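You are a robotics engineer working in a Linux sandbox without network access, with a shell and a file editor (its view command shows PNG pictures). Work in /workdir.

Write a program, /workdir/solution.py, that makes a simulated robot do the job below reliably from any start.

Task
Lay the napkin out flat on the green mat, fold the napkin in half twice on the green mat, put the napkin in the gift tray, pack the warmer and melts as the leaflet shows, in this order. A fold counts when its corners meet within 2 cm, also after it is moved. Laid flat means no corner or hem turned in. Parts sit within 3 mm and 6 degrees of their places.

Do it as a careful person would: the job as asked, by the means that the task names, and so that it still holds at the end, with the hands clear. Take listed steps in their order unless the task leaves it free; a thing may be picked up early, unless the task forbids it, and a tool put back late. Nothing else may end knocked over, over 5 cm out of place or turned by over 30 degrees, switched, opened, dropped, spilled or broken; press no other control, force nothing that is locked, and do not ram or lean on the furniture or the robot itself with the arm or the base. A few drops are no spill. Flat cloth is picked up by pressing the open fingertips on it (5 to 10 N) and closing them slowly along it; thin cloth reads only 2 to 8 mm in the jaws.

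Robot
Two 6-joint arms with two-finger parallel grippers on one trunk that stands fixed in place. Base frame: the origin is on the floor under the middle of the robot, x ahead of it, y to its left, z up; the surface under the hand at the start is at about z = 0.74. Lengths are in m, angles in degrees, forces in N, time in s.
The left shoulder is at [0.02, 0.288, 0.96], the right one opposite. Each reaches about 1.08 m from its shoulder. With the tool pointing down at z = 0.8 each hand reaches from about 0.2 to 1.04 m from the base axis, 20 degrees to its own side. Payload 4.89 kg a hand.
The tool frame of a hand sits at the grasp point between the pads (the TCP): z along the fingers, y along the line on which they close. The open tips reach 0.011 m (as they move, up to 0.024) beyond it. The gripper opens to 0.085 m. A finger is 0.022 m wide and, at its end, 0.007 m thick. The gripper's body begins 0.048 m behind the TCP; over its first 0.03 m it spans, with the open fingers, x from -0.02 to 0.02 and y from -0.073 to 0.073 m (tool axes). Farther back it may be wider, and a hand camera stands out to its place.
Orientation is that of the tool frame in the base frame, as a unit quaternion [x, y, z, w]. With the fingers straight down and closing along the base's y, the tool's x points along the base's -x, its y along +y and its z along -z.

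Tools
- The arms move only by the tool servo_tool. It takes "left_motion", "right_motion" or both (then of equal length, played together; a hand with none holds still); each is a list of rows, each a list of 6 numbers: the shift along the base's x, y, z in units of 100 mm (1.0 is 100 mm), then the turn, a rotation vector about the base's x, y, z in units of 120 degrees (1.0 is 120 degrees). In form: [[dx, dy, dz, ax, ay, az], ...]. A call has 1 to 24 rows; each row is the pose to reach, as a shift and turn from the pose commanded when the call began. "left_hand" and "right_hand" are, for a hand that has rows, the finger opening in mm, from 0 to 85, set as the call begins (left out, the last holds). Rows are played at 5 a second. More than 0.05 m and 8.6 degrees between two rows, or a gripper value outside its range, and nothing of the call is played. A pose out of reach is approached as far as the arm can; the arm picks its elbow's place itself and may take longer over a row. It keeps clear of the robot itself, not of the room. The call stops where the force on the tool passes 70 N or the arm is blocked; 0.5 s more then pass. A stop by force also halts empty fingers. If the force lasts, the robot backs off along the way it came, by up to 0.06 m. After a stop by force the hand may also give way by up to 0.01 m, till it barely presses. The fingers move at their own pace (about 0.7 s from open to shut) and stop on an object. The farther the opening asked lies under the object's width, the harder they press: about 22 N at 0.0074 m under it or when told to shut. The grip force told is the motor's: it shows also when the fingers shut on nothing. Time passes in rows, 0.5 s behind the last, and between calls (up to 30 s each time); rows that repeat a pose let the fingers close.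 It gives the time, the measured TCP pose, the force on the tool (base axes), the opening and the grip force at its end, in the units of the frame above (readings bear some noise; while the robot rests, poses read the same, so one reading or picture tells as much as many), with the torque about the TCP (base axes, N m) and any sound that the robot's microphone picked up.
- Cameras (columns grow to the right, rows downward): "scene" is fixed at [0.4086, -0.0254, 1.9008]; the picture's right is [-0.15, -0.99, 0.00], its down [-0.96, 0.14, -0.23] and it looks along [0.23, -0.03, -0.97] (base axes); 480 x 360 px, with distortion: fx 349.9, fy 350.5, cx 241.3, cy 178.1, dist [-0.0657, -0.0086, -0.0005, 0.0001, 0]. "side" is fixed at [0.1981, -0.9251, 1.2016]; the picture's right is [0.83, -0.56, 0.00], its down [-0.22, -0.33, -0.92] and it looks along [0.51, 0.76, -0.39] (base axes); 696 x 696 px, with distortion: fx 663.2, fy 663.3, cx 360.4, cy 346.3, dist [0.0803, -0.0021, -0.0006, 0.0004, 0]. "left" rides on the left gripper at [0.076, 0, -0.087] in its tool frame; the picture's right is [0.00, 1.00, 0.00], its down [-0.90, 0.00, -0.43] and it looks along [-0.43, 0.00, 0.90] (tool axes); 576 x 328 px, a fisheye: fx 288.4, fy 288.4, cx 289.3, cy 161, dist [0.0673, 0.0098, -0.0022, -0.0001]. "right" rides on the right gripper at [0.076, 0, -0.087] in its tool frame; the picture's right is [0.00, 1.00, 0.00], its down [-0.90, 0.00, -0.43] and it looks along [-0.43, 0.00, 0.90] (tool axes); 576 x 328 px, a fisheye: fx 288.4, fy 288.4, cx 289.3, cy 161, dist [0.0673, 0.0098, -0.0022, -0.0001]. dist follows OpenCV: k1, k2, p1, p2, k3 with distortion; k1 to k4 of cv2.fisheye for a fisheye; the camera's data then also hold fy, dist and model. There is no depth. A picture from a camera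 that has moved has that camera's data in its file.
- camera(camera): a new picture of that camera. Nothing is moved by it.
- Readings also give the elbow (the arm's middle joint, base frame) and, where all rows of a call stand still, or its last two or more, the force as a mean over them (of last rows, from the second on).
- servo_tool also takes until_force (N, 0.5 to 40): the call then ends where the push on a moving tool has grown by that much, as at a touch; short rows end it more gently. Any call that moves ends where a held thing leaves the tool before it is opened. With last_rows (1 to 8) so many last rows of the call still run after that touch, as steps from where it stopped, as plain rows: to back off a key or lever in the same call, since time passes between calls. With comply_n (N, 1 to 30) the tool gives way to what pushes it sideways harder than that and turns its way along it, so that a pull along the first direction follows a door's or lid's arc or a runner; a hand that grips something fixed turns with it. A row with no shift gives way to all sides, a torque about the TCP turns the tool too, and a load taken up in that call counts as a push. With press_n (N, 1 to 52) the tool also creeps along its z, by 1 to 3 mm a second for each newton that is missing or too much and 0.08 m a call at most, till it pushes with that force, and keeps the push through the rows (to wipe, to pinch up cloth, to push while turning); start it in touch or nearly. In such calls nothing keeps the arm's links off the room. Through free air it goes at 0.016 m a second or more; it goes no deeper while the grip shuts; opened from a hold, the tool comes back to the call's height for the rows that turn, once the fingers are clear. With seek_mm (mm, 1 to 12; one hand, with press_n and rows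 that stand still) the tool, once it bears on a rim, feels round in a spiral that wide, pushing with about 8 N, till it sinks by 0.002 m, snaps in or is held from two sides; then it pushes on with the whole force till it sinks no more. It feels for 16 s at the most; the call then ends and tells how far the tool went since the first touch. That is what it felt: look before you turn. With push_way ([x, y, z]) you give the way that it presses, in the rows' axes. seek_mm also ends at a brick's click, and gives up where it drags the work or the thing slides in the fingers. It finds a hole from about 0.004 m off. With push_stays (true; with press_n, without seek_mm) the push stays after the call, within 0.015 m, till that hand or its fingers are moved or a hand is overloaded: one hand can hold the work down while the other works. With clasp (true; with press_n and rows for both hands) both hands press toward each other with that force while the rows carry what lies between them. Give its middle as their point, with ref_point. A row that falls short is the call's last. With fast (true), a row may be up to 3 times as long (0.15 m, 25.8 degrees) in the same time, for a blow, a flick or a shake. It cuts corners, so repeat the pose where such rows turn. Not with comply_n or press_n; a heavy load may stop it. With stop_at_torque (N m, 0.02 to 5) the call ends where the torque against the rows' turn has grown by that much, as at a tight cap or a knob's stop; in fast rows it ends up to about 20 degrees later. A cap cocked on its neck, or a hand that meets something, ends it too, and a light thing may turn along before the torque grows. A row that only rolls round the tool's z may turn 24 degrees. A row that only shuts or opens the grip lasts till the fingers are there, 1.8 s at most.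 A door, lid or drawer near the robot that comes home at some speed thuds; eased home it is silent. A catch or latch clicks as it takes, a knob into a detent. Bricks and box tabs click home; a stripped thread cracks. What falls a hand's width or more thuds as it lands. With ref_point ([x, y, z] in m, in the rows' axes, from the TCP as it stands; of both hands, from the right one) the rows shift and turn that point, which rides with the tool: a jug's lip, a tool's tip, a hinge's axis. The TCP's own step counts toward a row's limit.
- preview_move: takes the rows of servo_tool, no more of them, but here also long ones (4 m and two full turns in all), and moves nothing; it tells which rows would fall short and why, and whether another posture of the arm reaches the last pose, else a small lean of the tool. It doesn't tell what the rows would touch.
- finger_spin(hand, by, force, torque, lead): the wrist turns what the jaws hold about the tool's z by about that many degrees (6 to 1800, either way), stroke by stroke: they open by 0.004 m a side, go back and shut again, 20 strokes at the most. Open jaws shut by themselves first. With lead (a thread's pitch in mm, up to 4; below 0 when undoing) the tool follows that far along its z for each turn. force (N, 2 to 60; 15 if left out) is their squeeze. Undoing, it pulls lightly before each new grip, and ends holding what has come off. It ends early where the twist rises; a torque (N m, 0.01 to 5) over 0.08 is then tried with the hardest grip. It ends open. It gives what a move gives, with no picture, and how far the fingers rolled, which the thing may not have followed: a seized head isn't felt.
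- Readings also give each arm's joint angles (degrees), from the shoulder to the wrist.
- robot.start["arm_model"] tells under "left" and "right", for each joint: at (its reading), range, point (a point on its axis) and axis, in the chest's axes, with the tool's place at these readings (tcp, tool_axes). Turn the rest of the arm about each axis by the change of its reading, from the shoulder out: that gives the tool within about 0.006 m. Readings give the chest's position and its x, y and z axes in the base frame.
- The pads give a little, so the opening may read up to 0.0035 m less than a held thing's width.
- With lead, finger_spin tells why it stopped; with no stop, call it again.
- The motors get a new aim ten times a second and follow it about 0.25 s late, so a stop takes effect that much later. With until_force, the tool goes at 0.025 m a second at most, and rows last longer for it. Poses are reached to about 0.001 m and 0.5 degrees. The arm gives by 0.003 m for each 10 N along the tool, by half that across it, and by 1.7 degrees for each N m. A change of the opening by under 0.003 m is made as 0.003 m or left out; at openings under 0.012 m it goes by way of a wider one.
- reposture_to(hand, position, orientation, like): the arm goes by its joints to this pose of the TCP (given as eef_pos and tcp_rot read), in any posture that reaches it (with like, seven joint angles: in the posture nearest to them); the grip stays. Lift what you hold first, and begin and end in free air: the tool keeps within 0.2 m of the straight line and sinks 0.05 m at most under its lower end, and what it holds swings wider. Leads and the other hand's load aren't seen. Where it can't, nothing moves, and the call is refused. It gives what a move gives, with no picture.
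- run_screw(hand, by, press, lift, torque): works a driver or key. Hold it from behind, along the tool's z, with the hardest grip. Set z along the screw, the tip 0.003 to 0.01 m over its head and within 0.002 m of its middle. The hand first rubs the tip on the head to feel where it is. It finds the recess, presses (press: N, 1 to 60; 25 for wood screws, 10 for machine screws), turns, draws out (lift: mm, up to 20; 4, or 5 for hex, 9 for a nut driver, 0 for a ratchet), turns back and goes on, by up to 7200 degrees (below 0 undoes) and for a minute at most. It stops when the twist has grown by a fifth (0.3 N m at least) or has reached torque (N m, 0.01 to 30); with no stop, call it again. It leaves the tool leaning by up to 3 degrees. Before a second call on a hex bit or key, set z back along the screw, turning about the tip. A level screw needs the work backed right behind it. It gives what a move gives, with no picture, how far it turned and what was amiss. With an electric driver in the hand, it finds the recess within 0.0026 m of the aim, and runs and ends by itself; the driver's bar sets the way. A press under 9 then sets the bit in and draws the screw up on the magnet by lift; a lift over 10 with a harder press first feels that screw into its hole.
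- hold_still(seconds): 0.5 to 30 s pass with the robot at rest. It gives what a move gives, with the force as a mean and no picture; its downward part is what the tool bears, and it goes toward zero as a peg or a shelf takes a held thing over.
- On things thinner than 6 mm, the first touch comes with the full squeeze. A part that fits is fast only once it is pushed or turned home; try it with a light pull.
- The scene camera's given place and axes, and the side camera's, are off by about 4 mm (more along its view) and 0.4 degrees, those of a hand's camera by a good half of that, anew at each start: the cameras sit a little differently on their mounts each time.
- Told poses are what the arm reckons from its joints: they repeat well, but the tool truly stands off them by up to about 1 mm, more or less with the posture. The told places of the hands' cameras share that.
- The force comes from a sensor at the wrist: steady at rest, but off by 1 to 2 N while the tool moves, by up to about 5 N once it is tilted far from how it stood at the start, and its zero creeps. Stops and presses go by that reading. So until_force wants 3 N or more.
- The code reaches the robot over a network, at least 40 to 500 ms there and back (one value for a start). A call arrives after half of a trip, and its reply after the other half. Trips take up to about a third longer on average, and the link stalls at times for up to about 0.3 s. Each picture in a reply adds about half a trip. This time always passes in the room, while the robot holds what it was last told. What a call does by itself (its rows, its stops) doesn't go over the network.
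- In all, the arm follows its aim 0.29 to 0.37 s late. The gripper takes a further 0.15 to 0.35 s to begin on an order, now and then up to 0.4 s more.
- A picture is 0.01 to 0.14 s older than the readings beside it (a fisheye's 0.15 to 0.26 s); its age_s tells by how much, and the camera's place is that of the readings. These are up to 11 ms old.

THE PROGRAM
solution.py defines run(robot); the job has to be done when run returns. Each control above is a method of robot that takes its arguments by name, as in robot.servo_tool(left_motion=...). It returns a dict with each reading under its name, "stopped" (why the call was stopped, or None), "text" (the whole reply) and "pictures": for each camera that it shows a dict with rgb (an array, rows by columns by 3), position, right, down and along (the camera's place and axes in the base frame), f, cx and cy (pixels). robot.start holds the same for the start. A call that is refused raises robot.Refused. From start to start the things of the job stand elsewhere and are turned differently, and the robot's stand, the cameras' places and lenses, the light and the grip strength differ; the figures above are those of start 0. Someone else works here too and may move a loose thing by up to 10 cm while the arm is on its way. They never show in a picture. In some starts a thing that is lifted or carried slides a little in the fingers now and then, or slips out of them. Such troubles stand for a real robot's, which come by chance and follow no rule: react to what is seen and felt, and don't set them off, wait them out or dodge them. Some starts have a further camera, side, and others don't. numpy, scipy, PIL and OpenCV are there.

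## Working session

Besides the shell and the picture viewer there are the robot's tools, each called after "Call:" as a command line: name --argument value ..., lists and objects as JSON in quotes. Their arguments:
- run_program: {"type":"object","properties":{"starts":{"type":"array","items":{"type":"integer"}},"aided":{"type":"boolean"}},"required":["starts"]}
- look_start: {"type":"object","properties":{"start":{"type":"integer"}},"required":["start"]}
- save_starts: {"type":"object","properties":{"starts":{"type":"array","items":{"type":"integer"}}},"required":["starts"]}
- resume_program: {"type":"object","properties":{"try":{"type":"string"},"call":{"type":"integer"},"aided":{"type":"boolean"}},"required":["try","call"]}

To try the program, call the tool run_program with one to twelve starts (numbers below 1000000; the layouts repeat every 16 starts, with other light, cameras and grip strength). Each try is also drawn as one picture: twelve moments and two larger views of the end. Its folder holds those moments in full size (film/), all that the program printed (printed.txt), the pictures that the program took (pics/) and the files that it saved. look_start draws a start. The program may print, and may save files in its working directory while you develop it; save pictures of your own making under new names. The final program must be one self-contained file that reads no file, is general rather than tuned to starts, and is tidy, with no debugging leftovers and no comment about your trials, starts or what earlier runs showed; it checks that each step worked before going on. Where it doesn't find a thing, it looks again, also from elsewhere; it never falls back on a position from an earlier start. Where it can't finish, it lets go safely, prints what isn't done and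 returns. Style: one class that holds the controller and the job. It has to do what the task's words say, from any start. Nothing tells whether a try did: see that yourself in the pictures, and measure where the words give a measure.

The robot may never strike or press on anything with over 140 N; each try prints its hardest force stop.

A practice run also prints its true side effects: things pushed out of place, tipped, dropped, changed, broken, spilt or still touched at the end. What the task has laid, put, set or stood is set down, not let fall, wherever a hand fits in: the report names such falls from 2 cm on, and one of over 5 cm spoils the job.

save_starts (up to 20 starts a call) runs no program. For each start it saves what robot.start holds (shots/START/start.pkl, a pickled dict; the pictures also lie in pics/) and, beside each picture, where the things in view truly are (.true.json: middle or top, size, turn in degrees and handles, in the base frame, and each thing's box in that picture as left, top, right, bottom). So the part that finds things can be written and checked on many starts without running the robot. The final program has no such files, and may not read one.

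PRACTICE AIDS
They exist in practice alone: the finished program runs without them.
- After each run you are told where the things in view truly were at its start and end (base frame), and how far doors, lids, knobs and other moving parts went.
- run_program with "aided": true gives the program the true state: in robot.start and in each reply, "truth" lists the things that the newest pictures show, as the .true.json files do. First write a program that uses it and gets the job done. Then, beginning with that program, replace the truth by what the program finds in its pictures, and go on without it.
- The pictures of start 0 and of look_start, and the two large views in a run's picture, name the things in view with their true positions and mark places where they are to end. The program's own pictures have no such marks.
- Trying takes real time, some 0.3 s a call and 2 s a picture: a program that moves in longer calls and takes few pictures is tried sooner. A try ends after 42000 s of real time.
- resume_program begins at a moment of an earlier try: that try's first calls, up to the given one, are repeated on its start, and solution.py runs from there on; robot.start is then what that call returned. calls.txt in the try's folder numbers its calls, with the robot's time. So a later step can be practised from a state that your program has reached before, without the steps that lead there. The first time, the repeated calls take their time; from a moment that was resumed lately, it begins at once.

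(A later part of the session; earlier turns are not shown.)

Call:
run_program --starts '[1,4,6,7,9,11,14,15,18,21]' --aided true

```text
start 1: the program ran to its end; ended at 368 s after 242 calls; force stops 0; side effects: none; picture: runs/029_start1/film.png
truly, at the start (base frame, m): napkin middle [0.806, 0.08, 0.762], its own corners [[0.712, 0.128, 0.741], [0.775, 0.023, 0.741], [0.767, 0.044, 0.778], [0.95, 0.137, 0.741]], 23% lying open; green mat top [0.798, 0.148, 0.74], turned -90.0 degrees; gift tray top [0.685, -0.207, 0.758], turned -90.0 degrees; beeswax tealight middle [0.638, -0.377, 0.764], turned -90.0 degrees; melt warmer middle [0.819, -0.397, 0.781], turned -90.0 degrees; warmer dish middle [0.833, -0.477, 0.762], turned -19.0 degrees; pink wax melt middle [0.881, -0.359, 0.762], turned -55.0 degrees; green wax melt middle [0.729, -0.372, 0.762], turned -90.0 degrees; orange wax melt middle [0.659, -0.512, 0.762], turned -90.0 degrees; purple wax melt middle [0.691, -0.423, 0.762], turned -19.0 degrees; red wax melt middle [0.569, -0.381, 0.762], turned 104.0 degrees; gift tray middle [0.732, -0.207, 0.765], turned -90.0 degrees; gift board middle [0.736, -0.322, 0.746], turned -90.0 degrees; gift leaflet middle [1.047, -0.301, 0.873], turned -86.0 degrees
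truly, at the end (base frame, m): napkin middle [0.806, 0.08, 0.762], its own corners [[0.712, 0.128, 0.741], [0.775, 0.023, 0.741], [0.767, 0.044, 0.778], [0.95, 0.137, 0.741]], 23% lying open; green mat top [0.798, 0.148, 0.74], turned -90.0 degrees; gift tray top [0.683, -0.21, 0.758], turned -90.0 degrees; beeswax tealight middle [0.835, -0.156, 0.77], turned -88.0 degrees; melt warmer middle [0.818, -0.397, 0.781], turned -90.0 degrees; warmer dish middle [0.833, -0.477, 0.762], turned -19.0 degrees; pink wax melt middle [0.881, -0.359, 0.762], turned -54.0 degrees; green wax melt middle [0.728, -0.372, 0.762], turned -90.0 degrees; orange wax melt middle [0.658, -0.512, 0.762], turned -90.0 degrees; purple wax melt middle [0.691, -0.423, 0.762], turned -18.0 degrees; red wax melt middle [0.569, -0.381, 0.762], turned 104.0 degrees; gift tray middle [0.73, -0.21, 0.765], turned -90.0 degrees; gift board middle [0.736, -0.322, 0.746], turned -90.0 degrees; gift leaflet middle [1.047, -0.301, 0.873], turned -86.0 degrees
tealight failed

start 4: the program ran to its end; ended at 443 s after 239 calls; force stops 0; side effects: none; picture: runs/029_start4/film.png
truly, at the start (base frame, m): napkin middle [0.788, 0.305, 0.762], its own corners [[0.717, 0.354, 0.748], [0.738, 0.261, 0.741], [0.724, 0.298, 0.748], [0.841, 0.342, 0.781]], 18% lying open; green mat top [0.748, 0.298, 0.74], turned -90.0 degrees; gift tray top [0.635, -0.057, 0.758], turned -90.0 degrees; beeswax tealight middle [0.588, -0.227, 0.764], turned -90.0 degrees; melt warmer middle [0.811, -0.226, 0.781], turned -159.0 degrees; warmer dish middle [0.769, -0.347, 0.762], turned -90.0 degrees; pink wax melt middle [0.679, -0.362, 0.762], turned -90.0 degrees; green wax melt middle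 [0.737, -0.232, 0.762], turned 13.0 degrees; orange wax melt middle [0.651, -0.298, 0.762], turned 160.0 degrees; purple wax melt middle [0.702, -0.305, 0.762], turned -172.0 degrees; red wax melt middle [0.532, -0.409, 0.762], turned 41.0 degrees; gift board middle [0.686, -0.172, 0.746], turned -90.0 degrees; gift tray middle [0.682, -0.057, 0.765], turned -90.0 degrees; gift leaflet middle [1.041, -0.185, 0.873], turned -74.0 degrees; blue t-shirt middle [0.877, -0.547, 0.775], its own corners (two of the hem, then the upper outer ends) [[0.796, -0.542, 0.742], [0.872, -0.524, 0.741], [0.893, -0.645, 0.741], [0.816, -0.474, 0.743]], the middle of its top edge [0.969, -0.6, 0.742], 17% lying open
truly, at the end (base frame, m): napkin middle [0.788, 0.305, 0.762], its own corners [[0.717, 0.354, 0.748], [0.738, 0.261, 0.741], [0.724, 0.298, 0.748], [0.841, 0.342, 0.781]], 18% lying open; green mat top [0.748, 0.298, 0.74], turned -90.0 degrees; gift tray top [0.635, -0.057, 0.758], turned -90.0 degrees; beeswax tealight middle [0.787, -0.002, 0.77], turned -90.0 degrees; melt warmer middle [0.787, -0.001, 0.794], turned -124.0 degrees; warmer dish middle [0.787, 0.0, 0.826], turned -92.0 degrees; pink wax melt middle [0.761, -0.076, 0.775], turned -65.0 degrees; green wax melt middle [0.761, -0.129, 0.775], turned 12.0 degrees; orange wax melt middle [0.812, -0.077, 0.775], turned 174.0 degrees; purple wax melt middle [0.813, -0.129, 0.775], turned 168.0 degrees; red wax melt middle [0.787, 0.001, 0.836], turned 39.0 degrees; gift tray middle [0.682, -0.057, 0.765], turned -90.0 degrees; gift board middle [0.686, -0.172, 0.746], turned -90.0 degrees; gift leaflet middle [1.041, -0.185, 0.873], turned -74.0 degrees

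start 6: the program ran to its end; ended at 404 s after 268 calls; force stops 0; side effects: none; picture: runs/029_start6/film.png
truly, at the start (base frame, m): napkin middle [0.755, 0.252, 0.764], its own corners [[0.656, 0.276, 0.741], [0.73, 0.193, 0.741], [0.729, 0.228, 0.793], [0.885, 0.302, 0.742]], 22% lying open; green mat top [0.748, 0.298, 0.74], turned -90.0 degrees; gift tray top [0.635, -0.057, 0.758], turned -90.0 degrees; beeswax tealight middle [0.588, -0.227, 0.764], turned -90.0 degrees; melt warmer middle [0.787, -0.236, 0.781], turned 34.0 degrees; warmer dish middle [0.8, -0.36, 0.762], turned -44.0 degrees; pink wax melt middle [0.679, -0.362, 0.762], turned -90.0 degrees; green wax melt middle [0.679, -0.222, 0.762], turned -90.0 degrees; orange wax melt middle [0.605, -0.279, 0.762], turned 71.0 degrees; purple wax melt middle [0.679, -0.292, 0.762], turned -90.0 degrees; red wax melt middle [0.654, -0.439, 0.755], turned 4.0 degrees; gift board middle [0.686, -0.172, 0.746], turned -90.0 degrees; gift tray middle [0.682, -0.057, 0.765], turned -90.0 degrees
truly, at the end (base frame, m): napkin middle [0.755, 0.252, 0.764], its own corners [[0.656, 0.276, 0.741], [0.73, 0.193, 0.741], [0.729, 0.228, 0.793], [0.885, 0.302, 0.742]], 22% lying open; green mat top [0.748, 0.298, 0.74], turned -90.0 degrees; gift tray top [0.634, -0.058, 0.758], turned -90.0 degrees; beeswax tealight middle [0.787, -0.003, 0.77], turned -61.0 degrees; melt warmer middle [0.787, -0.003, 0.794], turned 35.0 degrees; warmer dish middle [0.787, -0.002, 0.826], turned -42.0 degrees; pink wax melt middle [0.762, -0.078, 0.775], turned -56.0 degrees; green wax melt middle [0.761, -0.131, 0.775], turned -93.0 degrees; orange wax melt middle [0.812, -0.078, 0.775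], turned 87.0 degrees; purple wax melt middle [0.812, -0.13, 0.775], turned -90.0 degrees; red wax melt middle [0.788, -0.002, 0.836], turned 48.0 degrees; gift tray middle [0.682, -0.058, 0.765], turned -90.0 degrees; gift board middle [0.686, -0.172, 0.746], turned -90.0 degrees; gift leaflet middle [1.081, -0.06, 0.873], turned -80.0 degrees

start 7: the program ran to its end; ended at 193 s after 132 calls; force stops 0; side effects: none; picture: runs/029_start7/film.png
truly, at the start (base frame, m): napkin middle [0.651, 0.195, 0.762], its own corners [[0.554, 0.209, 0.753], [0.63, 0.126, 0.741], [0.599, 0.167, 0.77], [0.681, 0.287, 0.742]], 19% lying open; green mat top [0.698, 0.148, 0.74], turned -90.0 degrees; gift tray top [0.585, -0.207, 0.758], turned -90.0 degrees; beeswax tealight middle [0.539, -0.363, 0.764], turned -86.0 degrees; melt warmer middle [0.755, -0.407, 0.781], turned -123.0 degrees; warmer dish middle [0.719, -0.497, 0.762], turned -90.0 degrees; pink wax melt middle [0.655, -0.426, 0.762], turned -83.0 degrees; green wax melt middle [0.598, -0.374, 0.762], turned 23.0 degrees; orange wax melt middle [0.559, -0.512, 0.762], turned -90.0 degrees; purple wax melt middle [0.592, -0.44, 0.762], turned -55.0 degrees; red wax melt middle [0.482, -0.431, 0.762], turned 47.0 degrees; gift board middle [0.636, -0.322, 0.746], turned -90.0 degrees; gift tray middle [0.632, -0.207, 0.765], turned -90.0 degrees; gift leaflet middle [0.928, -0.344, 0.873], turned -91.0 degrees
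truly, at the end (base frame, m): napkin middle [0.651, 0.195, 0.762], its own corners [[0.554, 0.209, 0.753], [0.63, 0.126, 0.741], [0.599, 0.167, 0.77], [0.681, 0.287, 0.742]], 19% lying open; green mat top [0.698, 0.148, 0.74], turned -90.0 degrees; gift tray top [0.585, -0.207, 0.758], turned -90.0 degrees; beeswax tealight middle [0.74, -0.151, 0.775], turned -12.0 degrees; melt warmer middle [0.755, -0.407, 0.781], turned -123.0 degrees; warmer dish middle [0.719, -0.497, 0.762], turned -90.0 degrees; pink wax melt middle [0.655, -0.426, 0.762], turned -83.0 degrees; green wax melt middle [0.598, -0.374, 0.762], turned 23.0 degrees; orange wax melt middle [0.559, -0.512, 0.762], turned -90.0 degrees; purple wax melt middle [0.592, -0.44, 0.762], turned -55.0 degrees; red wax melt middle [0.482, -0.431, 0.762], turned 47.0 degrees; gift tray middle [0.632, -0.207, 0.765], turned -90.0 degrees; gift board middle [0.636, -0.322, 0.746], turned -90.0 degrees; gift leaflet middle [0.928, -0.344, 0.873], turned -91.0 degrees
tealight failed

start 9: the program ran to its end; ended at 572 s after 394 calls; force stops 0; side effects: none; picture: runs/029_start9/film.png
truly, at the start (base frame, m): napkin middle [0.748, 0.209, 0.764], its own corners [[0.652, 0.206, 0.741], [0.734, 0.134, 0.741], [0.696, 0.156, 0.769], [0.799, 0.336, 0.741]], 19% lying open; green mat top [0.798, 0.248, 0.74], turned -90.0 degrees; gift tray top [0.685, -0.107, 0.758], turned -90.0 degrees; beeswax tealight middle [0.638, -0.277, 0.764], turned -90.0 degrees; melt warmer middle [0.846, -0.275, 0.781], turned -178.0 degrees; warmer dish middle [0.794, -0.404, 0.762], turned 107.0 degrees; pink wax melt middle [0.723, -0.251, 0.762], turned 107.0 degrees; green wax melt middle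 [0.884, -0.372, 0.762], turned 4.0 degrees; orange wax melt middle [0.764, -0.299, 0.762], turned -89.0 degrees; purple wax melt middle [0.678, -0.355, 0.762], turned -94.0 degrees; red wax melt middle [0.589, -0.447, 0.762], turned 141.0 degrees; gift board middle [0.736, -0.222, 0.746], turned -90.0 degrees; gift tray middle [0.732, -0.107, 0.765], turned -90.0 degrees
truly, at the end (base frame, m): napkin middle [0.748, 0.209, 0.764], its own corners [[0.652, 0.206, 0.741], [0.734, 0.134, 0.741], [0.696, 0.156, 0.769], [0.799, 0.336, 0.741]], 19% lying open; green mat top [0.798, 0.248, 0.74], turned -90.0 degrees; gift tray top [0.684, -0.108, 0.758], turned -90.0 degrees; beeswax tealight middle [0.836, -0.051, 0.77], turned -86.0 degrees; melt warmer middle [0.836, -0.051, 0.794], turned -126.0 degrees; warmer dish middle [0.836, -0.05, 0.826], turned 107.0 degrees; pink wax melt middle [0.811, -0.126, 0.775], turned -145.0 degrees; green wax melt middle [0.811, -0.178, 0.775], turned 4.0 degrees; orange wax melt middle [0.863, -0.126, 0.775], turned -83.0 degrees; purple wax melt middle [0.862, -0.178, 0.775], turned -93.0 degrees; red wax melt middle [0.836, -0.049, 0.836], turned 141.0 degrees; gift tray middle [0.731, -0.107, 0.765], turned -90.0 degrees; gift board middle [0.736, -0.222, 0.746], turned -90.0 degrees; gift leaflet middle [1.075, -0.206, 0.873], turned -84.0 degrees

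start 11: the program ran to its end; ended at 374 s after 211 calls; force stops 0; side effects: none; picture: runs/029_start11/film.png
truly, at the start (base frame, m): napkin middle [0.716, 0.134, 0.76], its own corners [[0.609, 0.141, 0.744], [0.667, 0.072, 0.741], [0.692, 0.065, 0.757], [0.815, 0.228, 0.757]], 25% lying open; green mat top [0.748, 0.148, 0.74], turned -90.0 degrees; gift tray top [0.635, -0.207, 0.758], turned -90.0 degrees; beeswax tealight middle [0.635, -0.355, 0.764], turned -84.0 degrees; melt warmer middle [0.769, -0.397, 0.781], turned -90.0 degrees; warmer dish middle [0.75, -0.494, 0.762], turned 36.0 degrees; pink wax melt middle [0.679, -0.512, 0.762], turned -90.0 degrees; green wax melt middle [0.834, -0.436, 0.762], turned -124.0 degrees; orange wax melt middle [0.598, -0.448, 0.762], turned -60.0 degrees; purple wax melt middle [0.676, -0.42, 0.762], turned 25.0 degrees; red wax melt middle [0.53, -0.396, 0.762], turned -110.0 degrees; gift tray middle [0.682, -0.207, 0.765], turned -90.0 degrees; gift board middle [0.686, -0.322, 0.746], turned -90.0 degrees
truly, at the end (base frame, m): napkin middle [0.716, 0.134, 0.76], its own corners [[0.609, 0.141, 0.744], [0.667, 0.072, 0.741], [0.692, 0.065, 0.757], [0.815, 0.228, 0.757]], 25% lying open; green mat top [0.748, 0.148, 0.74], turned -90.0 degrees; gift tray top [0.635, -0.207, 0.758], turned -90.0 degrees; beeswax tealight middle [0.787, -0.152, 0.77], turned -4.0 degrees; melt warmer middle [0.787, -0.151, 0.794], turned -89.0 degrees; warmer dish middle [0.786, -0.151, 0.826], turned 36.0 degrees; pink wax melt middle [0.762, -0.227, 0.775], turned -65.0 degrees; green wax melt middle [0.762, -0.279, 0.775], turned -125.0 degrees; orange wax melt middle [0.812, -0.228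, 0.775], turned -50.0 degrees; purple wax melt middle [0.813, -0.279, 0.775], turned 25.0 degrees; red wax melt middle [0.787, -0.15, 0.836], turned -111.0 degrees; gift tray middle [0.682, -0.207, 0.765], turned -90.0 degrees; gift board middle [0.686, -0.322, 0.746], turned -90.0 degrees; gift leaflet middle [1.086, -0.244, 0.873], turned -99.0 degrees

start 14: the program ran to its end; ended at 329 s after 211 calls; force stops 0; side effects: none; picture: runs/029_start14/film.png
truly, at the start (base frame, m): napkin middle [0.635, 0.229, 0.765], its own corners [[0.542, 0.234, 0.741], [0.607, 0.173, 0.741], [0.592, 0.174, 0.741], [0.672, 0.349, 0.753]], 17% lying open; green mat top [0.698, 0.248, 0.74], turned -90.0 degrees; gift tray top [0.585, -0.107, 0.758], turned -90.0 degrees; beeswax tealight middle [0.538, -0.277, 0.764], turned -90.0 degrees; melt warmer middle [0.708, -0.28, 0.781], turned 44.0 degrees; warmer dish middle [0.719, -0.397, 0.762], turned -90.0 degrees; pink wax melt middle [0.629, -0.412, 0.762], turned -90.0 degrees; green wax melt middle [0.61, -0.288, 0.762], turned 123.0 degrees; orange wax melt middle [0.559, -0.412, 0.762], turned -90.0 degrees; purple wax melt middle [0.629, -0.342, 0.762], turned -90.0 degrees; red wax melt middle [0.492, -0.46, 0.762], turned 130.0 degrees; gift board middle [0.636, -0.222, 0.746], turned -90.0 degrees; gift tray middle [0.632, -0.107, 0.765], turned -90.0 degrees
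truly, at the end (base frame, m): napkin middle [0.635, 0.229, 0.765], its own corners [[0.542, 0.234, 0.741], [0.607, 0.173, 0.741], [0.592, 0.174, 0.741], [0.672, 0.349, 0.753]], 17% lying open; green mat top [0.698, 0.248, 0.74], turned -90.0 degrees; gift tray top [0.584, -0.107, 0.758], turned -90.0 degrees; beeswax tealight middle [0.737, -0.051, 0.77], turned -90.0 degrees; melt warmer middle [0.736, -0.05, 0.794], turned 45.0 degrees; warmer dish middle [0.736, -0.049, 0.826], turned -90.0 degrees; pink wax melt middle [0.711, -0.127, 0.775], turned -66.0 degrees; green wax melt middle [0.712, -0.178, 0.775], turned 123.0 degrees; orange wax melt middle [0.763, -0.126, 0.775], turned -80.0 degrees; purple wax melt middle [0.763, -0.178, 0.775], turned -90.0 degrees; red wax melt middle [0.735, -0.047, 0.836], turned 131.0 degrees; gift tray middle [0.632, -0.107, 0.765], turned -90.0 degrees; gift board middle [0.636, -0.222, 0.746], turned -90.0 degrees; gift leaflet middle [0.982, -0.174, 0.873], turned -89.0 degrees

start 15: the program ran to its end; ended at 402 s after 283 calls; force stops 0; side effects: none; picture: runs/029_start15/film.png
truly, at the start (base frame, m): napkin middle [0.735, 0.15, 0.761], its own corners [[0.647, 0.212, 0.747], [0.703, 0.104, 0.741], [0.697, 0.116, 0.783], [0.866, 0.132, 0.741]], 22% lying open; green mat top [0.798, 0.148, 0.74], turned -90.0 degrees; gift tray top [0.685, -0.207, 0.758], turned -90.0 degrees; beeswax tealight middle [0.638, -0.377, 0.764], turned -90.0 degrees; melt warmer middle [0.834, -0.372, 0.781], turned 168.0 degrees; warmer dish middle [0.864, -0.462, 0.762], turned -171.0 degrees; pink wax melt middle [0.709, -0.499, 0.762], turned -124.0 degrees; green wax melt middle [0.689,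 -0.368, 0.762], turned 110.0 degrees; orange wax melt middle [0.669, -0.428, 0.762], turned -171.0 degrees; purple wax melt middle [0.8, -0.509, 0.762], turned -5.0 degrees; red wax melt middle [0.613, -0.497, 0.762], turned -94.0 degrees; gift board middle [0.736, -0.322, 0.746], turned -90.0 degrees; gift tray middle [0.732, -0.207, 0.765], turned -90.0 degrees
truly, at the end (base frame, m): napkin middle [0.735, 0.15, 0.761], its own corners [[0.647, 0.212, 0.747], [0.703, 0.104, 0.741], [0.697, 0.116, 0.783], [0.866, 0.132, 0.741]], 22% lying open; green mat top [0.798, 0.148, 0.74], turned -90.0 degrees; gift tray top [0.68, -0.206, 0.758], turned -91.0 degrees; beeswax tealight middle [0.834, -0.154, 0.77], turned -91.0 degrees; melt warmer middle [0.833, -0.152, 0.794], turned 167.0 degrees; warmer dish middle [0.833, -0.152, 0.826], turned -173.0 degrees; pink wax melt middle [0.808, -0.228, 0.775], turned -99.0 degrees; green wax melt middle [0.806, -0.281, 0.775], turned 109.0 degrees; orange wax melt middle [0.858, -0.229, 0.775], turned -151.0 degrees; purple wax melt middle [0.857, -0.281, 0.775], turned -5.0 degrees; red wax melt middle [0.833, -0.151, 0.836], turned -96.0 degrees; gift tray middle [0.728, -0.207, 0.765], turned -91.0 degrees; gift board middle [0.736, -0.322, 0.746], turned -90.0 degrees; gift leaflet middle [1.111, -0.244, 0.873], turned -105.0 degrees

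start 18: the program ran to its end; ended at 602 s after 327 calls; force stops 0; side effects: none; picture: runs/029_start18/film.png
truly, at the start (base frame, m): napkin middle [0.761, 0.14, 0.761], its own corners [[0.679, 0.17, 0.745], [0.72, 0.074, 0.741], [0.725, 0.111, 0.758], [0.794, 0.216, 0.764]], 20% lying open; green mat top [0.748, 0.148, 0.74], turned -90.0 degrees; gift tray top [0.635, -0.207, 0.758], turned -90.0 degrees; beeswax tealight middle [0.589, -0.36, 0.764], turned 40.0 degrees; melt warmer middle [0.769, -0.397, 0.781], turned -90.0 degrees; warmer dish middle [0.769, -0.497, 0.762], turned -90.0 degrees; pink wax melt middle [0.615, -0.508, 0.762], turned -89.0 degrees; green wax melt middle [0.832, -0.412, 0.762], turned 6.0 degrees; orange wax melt middle [0.605, -0.455, 0.762], turned 112.0 degrees; purple wax melt middle [0.646, -0.381, 0.762], turned -4.0 degrees; red wax melt middle [0.568, -0.589, 0.755], turned -4.0 degrees; gift tray middle [0.682, -0.207, 0.765], turned -90.0 degrees; gift board middle [0.686, -0.322, 0.746], turned -90.0 degrees
truly, at the end (base frame, m): napkin middle [0.761, 0.14, 0.761], its own corners [[0.679, 0.17, 0.745], [0.72, 0.074, 0.741], [0.725, 0.111, 0.758], [0.794, 0.216, 0.764]], 20% lying open; green mat top [0.748, 0.148, 0.74], turned -90.0 degrees; gift tray top [0.635, -0.209, 0.758], turned -91.0 degrees; beeswax tealight middle [0.788, -0.155, 0.77], turned 109.0 degrees; melt warmer middle [0.788, -0.155, 0.794], turned -85.0 degrees; warmer dish middle [0.789, -0.154, 0.826], turned -91.0 degrees; pink wax melt middle [0.762, -0.229, 0.775], turned -59.0 degrees; green wax melt middle [0.761, -0.281, 0.775], turned 7.0 degrees; orange wax melt middle [0.813, -0.23, 0.775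], turned 117.0 degrees; purple wax melt middle [0.813, -0.282, 0.775], turned -4.0 degrees; red wax melt middle [0.788, -0.153, 0.836], turned 40.0 degrees; gift tray middle [0.682, -0.21, 0.765], turned -91.0 degrees; gift board middle [0.686, -0.322, 0.746], turned -90.0 degrees; gift leaflet middle [1.059, -0.28, 0.873], turned -90.0 degrees

start 21: the program ran to its end; ended at 358 s after 228 calls; force stops 0; side effects: none; picture: runs/029_start21/film.png
truly, at the start (base frame, m): napkin middle [0.742, 0.257, 0.763], its own corners [[0.656, 0.305, 0.742], [0.71, 0.211, 0.741], [0.683, 0.242, 0.76], [0.885, 0.238, 0.741]], 21% lying open; green mat top [0.798, 0.248, 0.74], turned -90.0 degrees; gift tray top [0.685, -0.107, 0.758], turned -90.0 degrees; beeswax tealight middle [0.638, -0.277, 0.764], turned -90.0 degrees; melt warmer middle [0.804, -0.285, 0.781], turned 76.0 degrees; warmer dish middle [0.87, -0.397, 0.762], turned -110.0 degrees; pink wax melt middle [0.728, -0.265, 0.762], turned -11.0 degrees; green wax melt middle [0.657, -0.376, 0.762], turned -68.0 degrees; orange wax melt middle [0.888, -0.315, 0.762], turned -149.0 degrees; purple wax melt middle [0.716, -0.315, 0.762], turned -23.0 degrees; red wax melt middle [0.624, -0.474, 0.756], turned 122.0 degrees; gift board middle [0.736, -0.222, 0.746], turned -90.0 degrees; gift tray middle [0.732, -0.107, 0.765], turned -90.0 degrees; gift leaflet middle [1.089, -0.21, 0.873], turned -79.0 degrees
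truly, at the end (base frame, m): napkin middle [0.742, 0.257, 0.763], its own corners [[0.656, 0.305, 0.742], [0.71, 0.211, 0.741], [0.683, 0.242, 0.76], [0.885, 0.238, 0.741]], 21% lying open; green mat top [0.798, 0.248, 0.74], turned -90.0 degrees; gift tray top [0.684, -0.107, 0.758], turned -90.0 degrees; beeswax tealight middle [0.836, -0.052, 0.77], turned -99.0 degrees; melt warmer middle [0.804, -0.285, 0.781], turned 76.0 degrees; warmer dish middle [0.87, -0.397, 0.762], turned -110.0 degrees; pink wax melt middle [0.728, -0.265, 0.762], turned -11.0 degrees; green wax melt middle [0.657, -0.376, 0.762], turned -68.0 degrees; orange wax melt middle [0.888, -0.315, 0.762], turned -149.0 degrees; purple wax melt middle [0.716, -0.315, 0.762], turned -23.0 degrees; red wax melt middle [0.624, -0.474, 0.756], turned 122.0 degrees; gift tray middle [0.732, -0.107, 0.765], turned -90.0 degrees; gift board middle [0.736, -0.222, 0.746], turned -90.0 degrees; gift leaflet middle [1.089, -0.21, 0.873], turned -79.0 degrees
tealight failed
```

```bash
cd /workdir; ls; ls src; wc -l src/*; cat mk.sh; ls runs | tail -15
```

```text
crop.py
ds.py
err.json
err2.json
fake.py
geo.py
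lefts.py
lg.sh
lib.py
mk.sh
mont.py
old
p1.py
p2.py
p3.py
p4.py
p5.py
p6.py
p7.py
p8.py
pick.py
pics
pk.py
runs
shots
show.py
sidecrop.py
sides.py
solution.py
src
start0
strip.py
t1.py
t2.py
t3.py
t4.py
tail_notes.py
tip2.py
tipcrop.py
tips1.py
v
a2_parts.py
a_head.py
b_motion.py
c_cloth_vision.py
d_cloth.py
e_parts_vision.py
f_pack.py
run1.py
run10.py
run11.py
run12.py
run13.py
run14.py
run15.py
run16.py
run17.py
run2.py
run3.py
run4.py
run5.py
run6.py
run7.py
run8.py
run9.py
x_common.py
z_dev.py
  171 src/a2_parts.py
   88 src/a_head.py
  134 src/b_motion.py
  104 src/c_cloth_vision.py
  376 src/d_cloth.py
   64 src/e_parts_vision.py
  251 src/f_pack.py
    5 src/run1.py
   35 src/run10.py
   31 src/run11.py
   13 src/run12.py
   34 src/run13.py
   36 src/run14.py
   30 src/run15.py
   15 src/run16.py
    9 src/run17.py
   28 src/run2.py
   13 src/run3.py
   19 src/run4.py
   27 src/run5.py
   26 src/run6.py
   31 src/run7.py
   33 src/run8.py
   34 src/run9.py
   70 src/x_common.py
   43 src/z_dev.py
 1720 total
#!/bin/sh
cd /workdir; python3 - "$1" <<'P'
import sys,ast
r=lambda n: open(f'src/{n}.py').read()
h=r('a_head'); i=h.index('\n\ndef unit'); p=r('a2_parts'); j=p.index('\n\ndef circle')
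import os
s=h[:i]+p[:j]+h[i:].rstrip('\n')+'\n'+p[j:]+''.join(r(n) for n in ('b_motion','c_cloth_vision','d_cloth','e_parts_vision','f_pack','g_job') if os.path.exists(f'src/{n}.py'))
if sys.argv[1]!='final': s+=r('z_dev')+r('x_common')+r(sys.argv[1])
ast.parse(s); open('solution.py','w').write(s)
P
027_start1
028_start0
028_start12
028_start2
028_start5
029_start1
029_start11
029_start14
029_start15
029_start18
029_start21
029_start4
029_start6
029_start7
029_start9
```

```bash
cd /workdir; cat src/a_head.py src/a2_parts.py
```

```text
"""Spread, fold and pack a napkin, then pack a melt warmer and its wax melts into a gift tray."""
from collections import namedtuple

import cv2
import numpy as np
from scipy import ndimage, optimize
from scipy.spatial.transform import Rotation

HANDS = ("left", "right")
TABLE = 0.74
SHOULDER_Z = 0.96
ARM_AXIS = {"left": np.array([0.06, 0.42]), "right": np.array([0.06, -0.42])}
WRIST_TURN = 168.0     # how far a hand turns either way from the plane of its arm
TIP = 0.023            # how far nearly shut fingertips reach beyond the TCP
MAT = 0.44
NAPKIN = 0.335
CELL = 0.0015          # metres per pixel in top views of the mat


def unit(degrees):
    return np.array([np.cos(np.radians(degrees)), np.sin(np.radians(degrees))])


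def heading(v):
    return float(np.degrees(np.arctan2(v[1], v[0])))


def wrap(degrees, period=360.0):
    return (degrees + period / 2) % period - period / 2


def norm(v):
    return np.linalg.norm(v, axis=-1)


def disc(radius):
    size = 2 * int(round(radius)) + 1
    return cv2.getStructuringElement(cv2.MORPH_ELLIPSE, (size, size))


def project(pic, points):
    """Pixels at which a picture shows points of the base frame."""
    d = np.asarray(points, float) - pic["position"]
    x, y, z = d @ pic["right"], d @ pic["down"], d @ pic["along"]
    k = pic.get("dist", np.zeros(5))
    if pic.get("model") == "fisheye":
        r = np.maximum(np.hypot(x, y), 1e-9)
        t = np.arctan2(r, z)
        s = t * np.polyval([k[3], k[2], k[1], k[0], 1.0], t * t) / r
        u, v = x * s, y * s
    else:
        a, b = x / np.maximum(z, 1e-3), y / np.maximum(z, 1e-3)
        r2 = np.minimum(a * a + b * b, 1.5)
        s = np.polyval([k[4], k[1], k[0], 1.0], r2)
        u = a * s + 2 * k[2] * a * b + k[3] * (r2 + 2 * a * a)
        v = b * s + k[2] * (r2 + 2 * b * b) + 2 * k[3] * a * b
    return np.stack([u * pic["f"] + pic["cx"], v * pic.get("fy", pic["f"]) + pic["cy"]], -1)


def grid(centre, half_x, half_y, cell):
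    """The x and y of every pixel of a top view; rows run along x, columns along y."""
    xs = centre[0] + np.arange(-round(half_x / cell), round(half_x / cell) + 1) * cell
    ys = centre[1] + np.arange(-round(half_y / cell), round(half_y / cell) + 1) * cell
    return np.stack(np.meshgrid(xs, ys, indexing="ij"), -1)


def top_view(pic, xy, z):
    """The picture's colours on the level z, and which of them the camera really sees."""
    uv = project(pic, np.concatenate([xy, np.full(xy.shape[:-1] + (1,), z)], -1)).astype(np.float32)
    seen = cv2.remap(pic["free"], uv[..., 0], uv[..., 1], cv2.INTER_LINEAR) == 255
    rgb = cv2.remap(np.ascontiguousarray(pic["rgb"]), uv[..., 0], uv[..., 1], cv2.INTER_LINEAR)
    return rgb.astype(np.float32), seen


def tints(rgb):
    """Red over green and green over blue, as logarithms: they hardly change with shade."""
    logs = np.log(rgb + 8.0)
    return logs[..., 0] - logs[..., 1], logs[..., 1] - logs[..., 2]


def largest(mask, weight=None):
    labels, count = ndimage.label(mask)
    if not count:
        return np.zeros(mask.shape, bool)
    sizes = ndimage.sum(mask if weight is None else weight, labels, np.arange(1, count + 1))
    return labels == 1 + np.argmax(sizes)


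BOARD = 0.752
BLOCK = 0.772          # the top of the tray's socket block
RIM = 0.778
TRAY = np.array([0.317, 0.222])
BAY = np.array([-0.047, 0.0])
UP = np.array([0, 0, 1.0, 0, 0, 0])


# profile and rims: circles (radius, height); hue and vivid: see likeness; seat: from the tray's middle;
# mouth: the circle (radius, z) that the part goes into; hold: the fingertips' height on the part.
class Part(namedtuple("Part", "profile rims hue vivid seat mouth hold")):
    radius = property(lambda self: max(self.profile)[0])
    half = property(lambda self: self.profile[-1][1] / 2)


MELT = ([(0.0138, 0.0), (0.0145, 0.001), (0.0145, 0.0178), (0.012, 0.021)], [(0.0145, 0.018)])
PARTS = {
    "tealight": Part([(0.019, 0.0), (0.019, 0.017)], [(0.019, 0.017)], 84, 0.55,
                     (0.105, 0.0548, 0.758), (0.0296, BLOCK), 0.011),
    "warmer": Part([(0.029, 0.0), (0.029, 0.0576)], [(0.029, 0.0576), (0.0244, 0.0576)], 183, 0.2,
                   (0.105, 0.0548, 0.765), (0.0296, BLOCK), 0.03),
    "dish": Part([(0.024, 0.0), (0.0292, 0.008), (0.0292, 0.021)], [(0.0292, 0.021)], None, 0.0,
                 (0.105, 0.0548, 0.816), (0.0291, 0.8226), 0.009),
    "red melt": Part(*MELT, 1, 0.7, (0.105, 0.0548, 0.826), (0.0292, 0.837), 0.012),
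    "purple melt": Part(*MELT, -55, 0.45, (0.1304, -0.0718, 0.765), (0.0157, BLOCK), 0.009),
    "orange melt": Part(*MELT, 59, 0.6, (0.1304, -0.0201, 0.765), (0.0157, BLOCK), 0.009),
    "green melt": Part(*MELT, 132, 0.35, (0.0796, -0.0718, 0.765), (0.0157, BLOCK), 0.009),
    "pink melt": Part(*MELT, -20, 0.3, (0.0796, -0.0201, 0.765), (0.0157, BLOCK), 0.009),
}


def circle(radius, z, x=0.0, y=0.0):
    return np.column_stack([radius * unit(np.arange(0, 360, 7.5)).T + (x, y), np.full(48, z)])


def nudged(pic, error):
    """The picture with its camera shifted and turned a little, in the camera's own axes."""
    axes = np.array([pic["right"], pic["down"], pic["along"]])
    right, down, along = Rotation.from_rotvec(error[3:]).as_matrix() @ axes
    return dict(pic, position=pic["position"] + error[:3] @ axes, right=right, down=down, along=along)


def finger_reach(opening):
    """How far the fingertips stand beyond the TCP."""
    return 0.057 * np.sqrt(1 - (opening / 0.114 - 0.096) ** 2) - 0.0322


def hand_boxes(opening):
    """Points on boxes, in the tool frame: three round each finger, one round the body, one round the camera."""
    half, tip = opening / 2, finger_reach(opening)
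    boxes = [((-x, x), side * (half + np.array(y)), z) for side in (-1, 1) for x, y, z in (
        (0.011, (0.0, 0.008), (-0.03, tip)), (0.016, (0.0, 0.016), (-0.04, tip - 0.02)),
        (0.02, (0.0, 0.032), (-0.06, tip - 0.034)))]
    boxes += [((-0.035, 0.035), (-0.066, 0.066), (-0.1, -0.05)), ((0.05, 0.1), (-0.025, 0.025), (-0.11, -0.07))]
    return [np.stack(np.meshgrid(*(np.linspace(*ends, 3) for ends in box)), -1).reshape(-1, 3) for box in boxes]


def sample(image, pixels):
    pixels = pixels.astype(np.float32)
    return cv2.remap(image, pixels[..., 0], pixels[..., 1], cv2.INTER_LINEAR)


def likeness(part, rgb):
    """From 0 to 1: how well colours suit a part, by their hue and vividness, or by being white."""
    red, yellow = tints(rgb)
    vivid, hue = np.hypot(red, yellow - 0.07), np.degrees(np.arctan2(yellow - 0.07, red))
    if part.hue is None:
        return np.clip((rgb[..., 2] - 120) / 80, 0, 1) * np.clip((0.3 - vivid) / 0.12, 0, 1)
    return np.exp(-0.5 * (wrap(hue - part.hue) / 11) ** 2) * np.clip((vivid - part.vivid) / 0.15, 0, 1)


class Shape:
    """Circles that bound a solid, and circles that show as edges, to be fitted to pictures.

    A state is the shape's position, its rotation vector and six numbers by which the camera is nudged.
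    """

    def __init__(self, solid, rims):
        self.solid = np.concatenate(solid) if solid else None
        self.rims = rims

    @staticmethod
    def pixels(pic, points, state):
        return project(nudged(pic, state[6:]), Rotation.from_rotvec(state[3:6]).apply(points) + state[:3])

    def edges(self, pic, state):
        """The points of the shape that lie on edges in a picture, and the normals of these edges."""
        loops = []
        if self.solid is not None:
            uv = self.pixels(pic, self.solid, state)
            hull = cv2.convexHull(uv.astype(np.float32), returnPoints=False).ravel()
            hull = np.append(hull, hull[0])
            run = np.append(0.0, np.cumsum(norm(np.diff(uv[hull], axis=0))))
            stops = np.linspace(0.0, run[-1], 64, endpoint=False)
            loops.append(np.column_stack([np.interp(stops, run, column) for column in self.solid[hull].T]))
        eye = Rotation.from_rotvec(state[3:6]).inv().apply(pic["position"] - state[:3])
        loops += [rim for rim in self.rims if eye[2] - rim[0, 2] > 0.2 * norm(eye - rim[0])]
        ways = np.concatenate([np.roll(uv, 1, 0) - np.roll(uv, -1, 0)
                               for uv in (self.pixels(pic, loop, state) for loop in loops)])
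        return np.concatenate(loops), ways[:, ::-1] * (1, -1) / np.maximum(norm(ways), 1e-9)[:, None]

    @staticmethod
    def contrast(pic, pixels, normals):
        return norm(sample(pic["lab"], pixels + normals) - sample(pic["lab"], pixels - normals))

    def snap(self, pics, state, within):
        """The level shift of a state that puts the edges on the most contrast."""
        shifts = np.pad(grid((0, 0), within, within, 0.001).reshape(-1, 2), ((0, 0), (0, 1)))
        score = np.zeros(len(shifts))
        for pic in pics:
            points, normals = self.edges(pic, state)
            pixels = project(pic, Rotation.from_rotvec(state[3:6]).apply(points) + state[:3] + shifts[:, None])
            score += (np.sqrt(self.contrast(pic, pixels, normals)) * (sample(pic["free"], pixels) == 255)).sum(1)
        return state + np.pad(shifts[np.argmax(score)], (0, 9))

    def fit(self, pics, state, spread, reaches=(4, 2.5, 1.5)):
        """The state that suits the pictures best, and the share of its edges that they bear out.

        spread tells how far each number of the state may be off; zero keeps it fixed.
        """
        spread, change = np.pad(spread, (0, 12 - len(spread))), np.zeros(12)
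        free = spread > 0
        for reach in reaches:
            found, offered = [], 0
            for pic in pics:
                points, normals = self.edges(pic, state + change)
                steps = np.arange(-reach - 1, reach + 1.01, 0.2)
                lines = self.pixels(pic, points, state + change)[:, None] + steps[:, None] * normals[:, None]
                strength = self.contrast(pic, lines, normals[:, None])
                best = np.argmax(strength * (1 - 0.3 * (steps / steps[-1]) ** 2), 1)
                rows = np.arange(len(best))
                shown = (sample(pic["free"], lines) == 255).all(1)
                good = shown & (strength[rows, best] > 3.0) & (np.abs(steps[best]) < reach + 0.7)
                found.append((pic, points[good], normals[good], lines[rows, best][good]))
                offered += shown.sum()
            if sum(len(entry[1]) for entry in found) < 20:
                return state, 0.0

            def misses(scaled):
                change[free] = scaled * spread[free]
                off = np.concatenate([((self.pixels(pic, points, state + change) - seen) * normals).sum(1)
                                      for pic, points, normals, seen in found if len(points)])
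                return np.append(off / (0.25 + off ** 2) ** 0.25, scaled)

            result = optimize.least_squares(misses, change[free] / spread[free], max_nfev=12)
            off = misses(result.x)[:-free.sum()]
        return state + change, np.exp(-(off / 0.9) ** 4).sum() / offered


def body(part, sunk=0.0):
    """The shape of a part about its middle, without what is sunk into a socket."""
    return Shape([circle(radius, max(z, sunk) - part.half) for radius, z in part.profile],
                 [circle(radius, z - part.half) for radius, z in part.rims])


def sockets(names):
    return Shape([], [circle(*PARTS[name].mouth, *PARTS[name].seat[:2]) for name in names if PARTS[name].mouth[1] == BLOCK])


def state_at(position, turn=(0.0, 0.0, 0.0)):
    return np.concatenate([position, turn, np.zeros(6)])


def axis_of(state):
    return Rotation.from_rotvec(state[3:6]).apply([0.0, 0.0, 1.0])


def tilt_of(state):
    return np.degrees(np.arccos(np.clip(axis_of(state)[2], -1, 1)))
```

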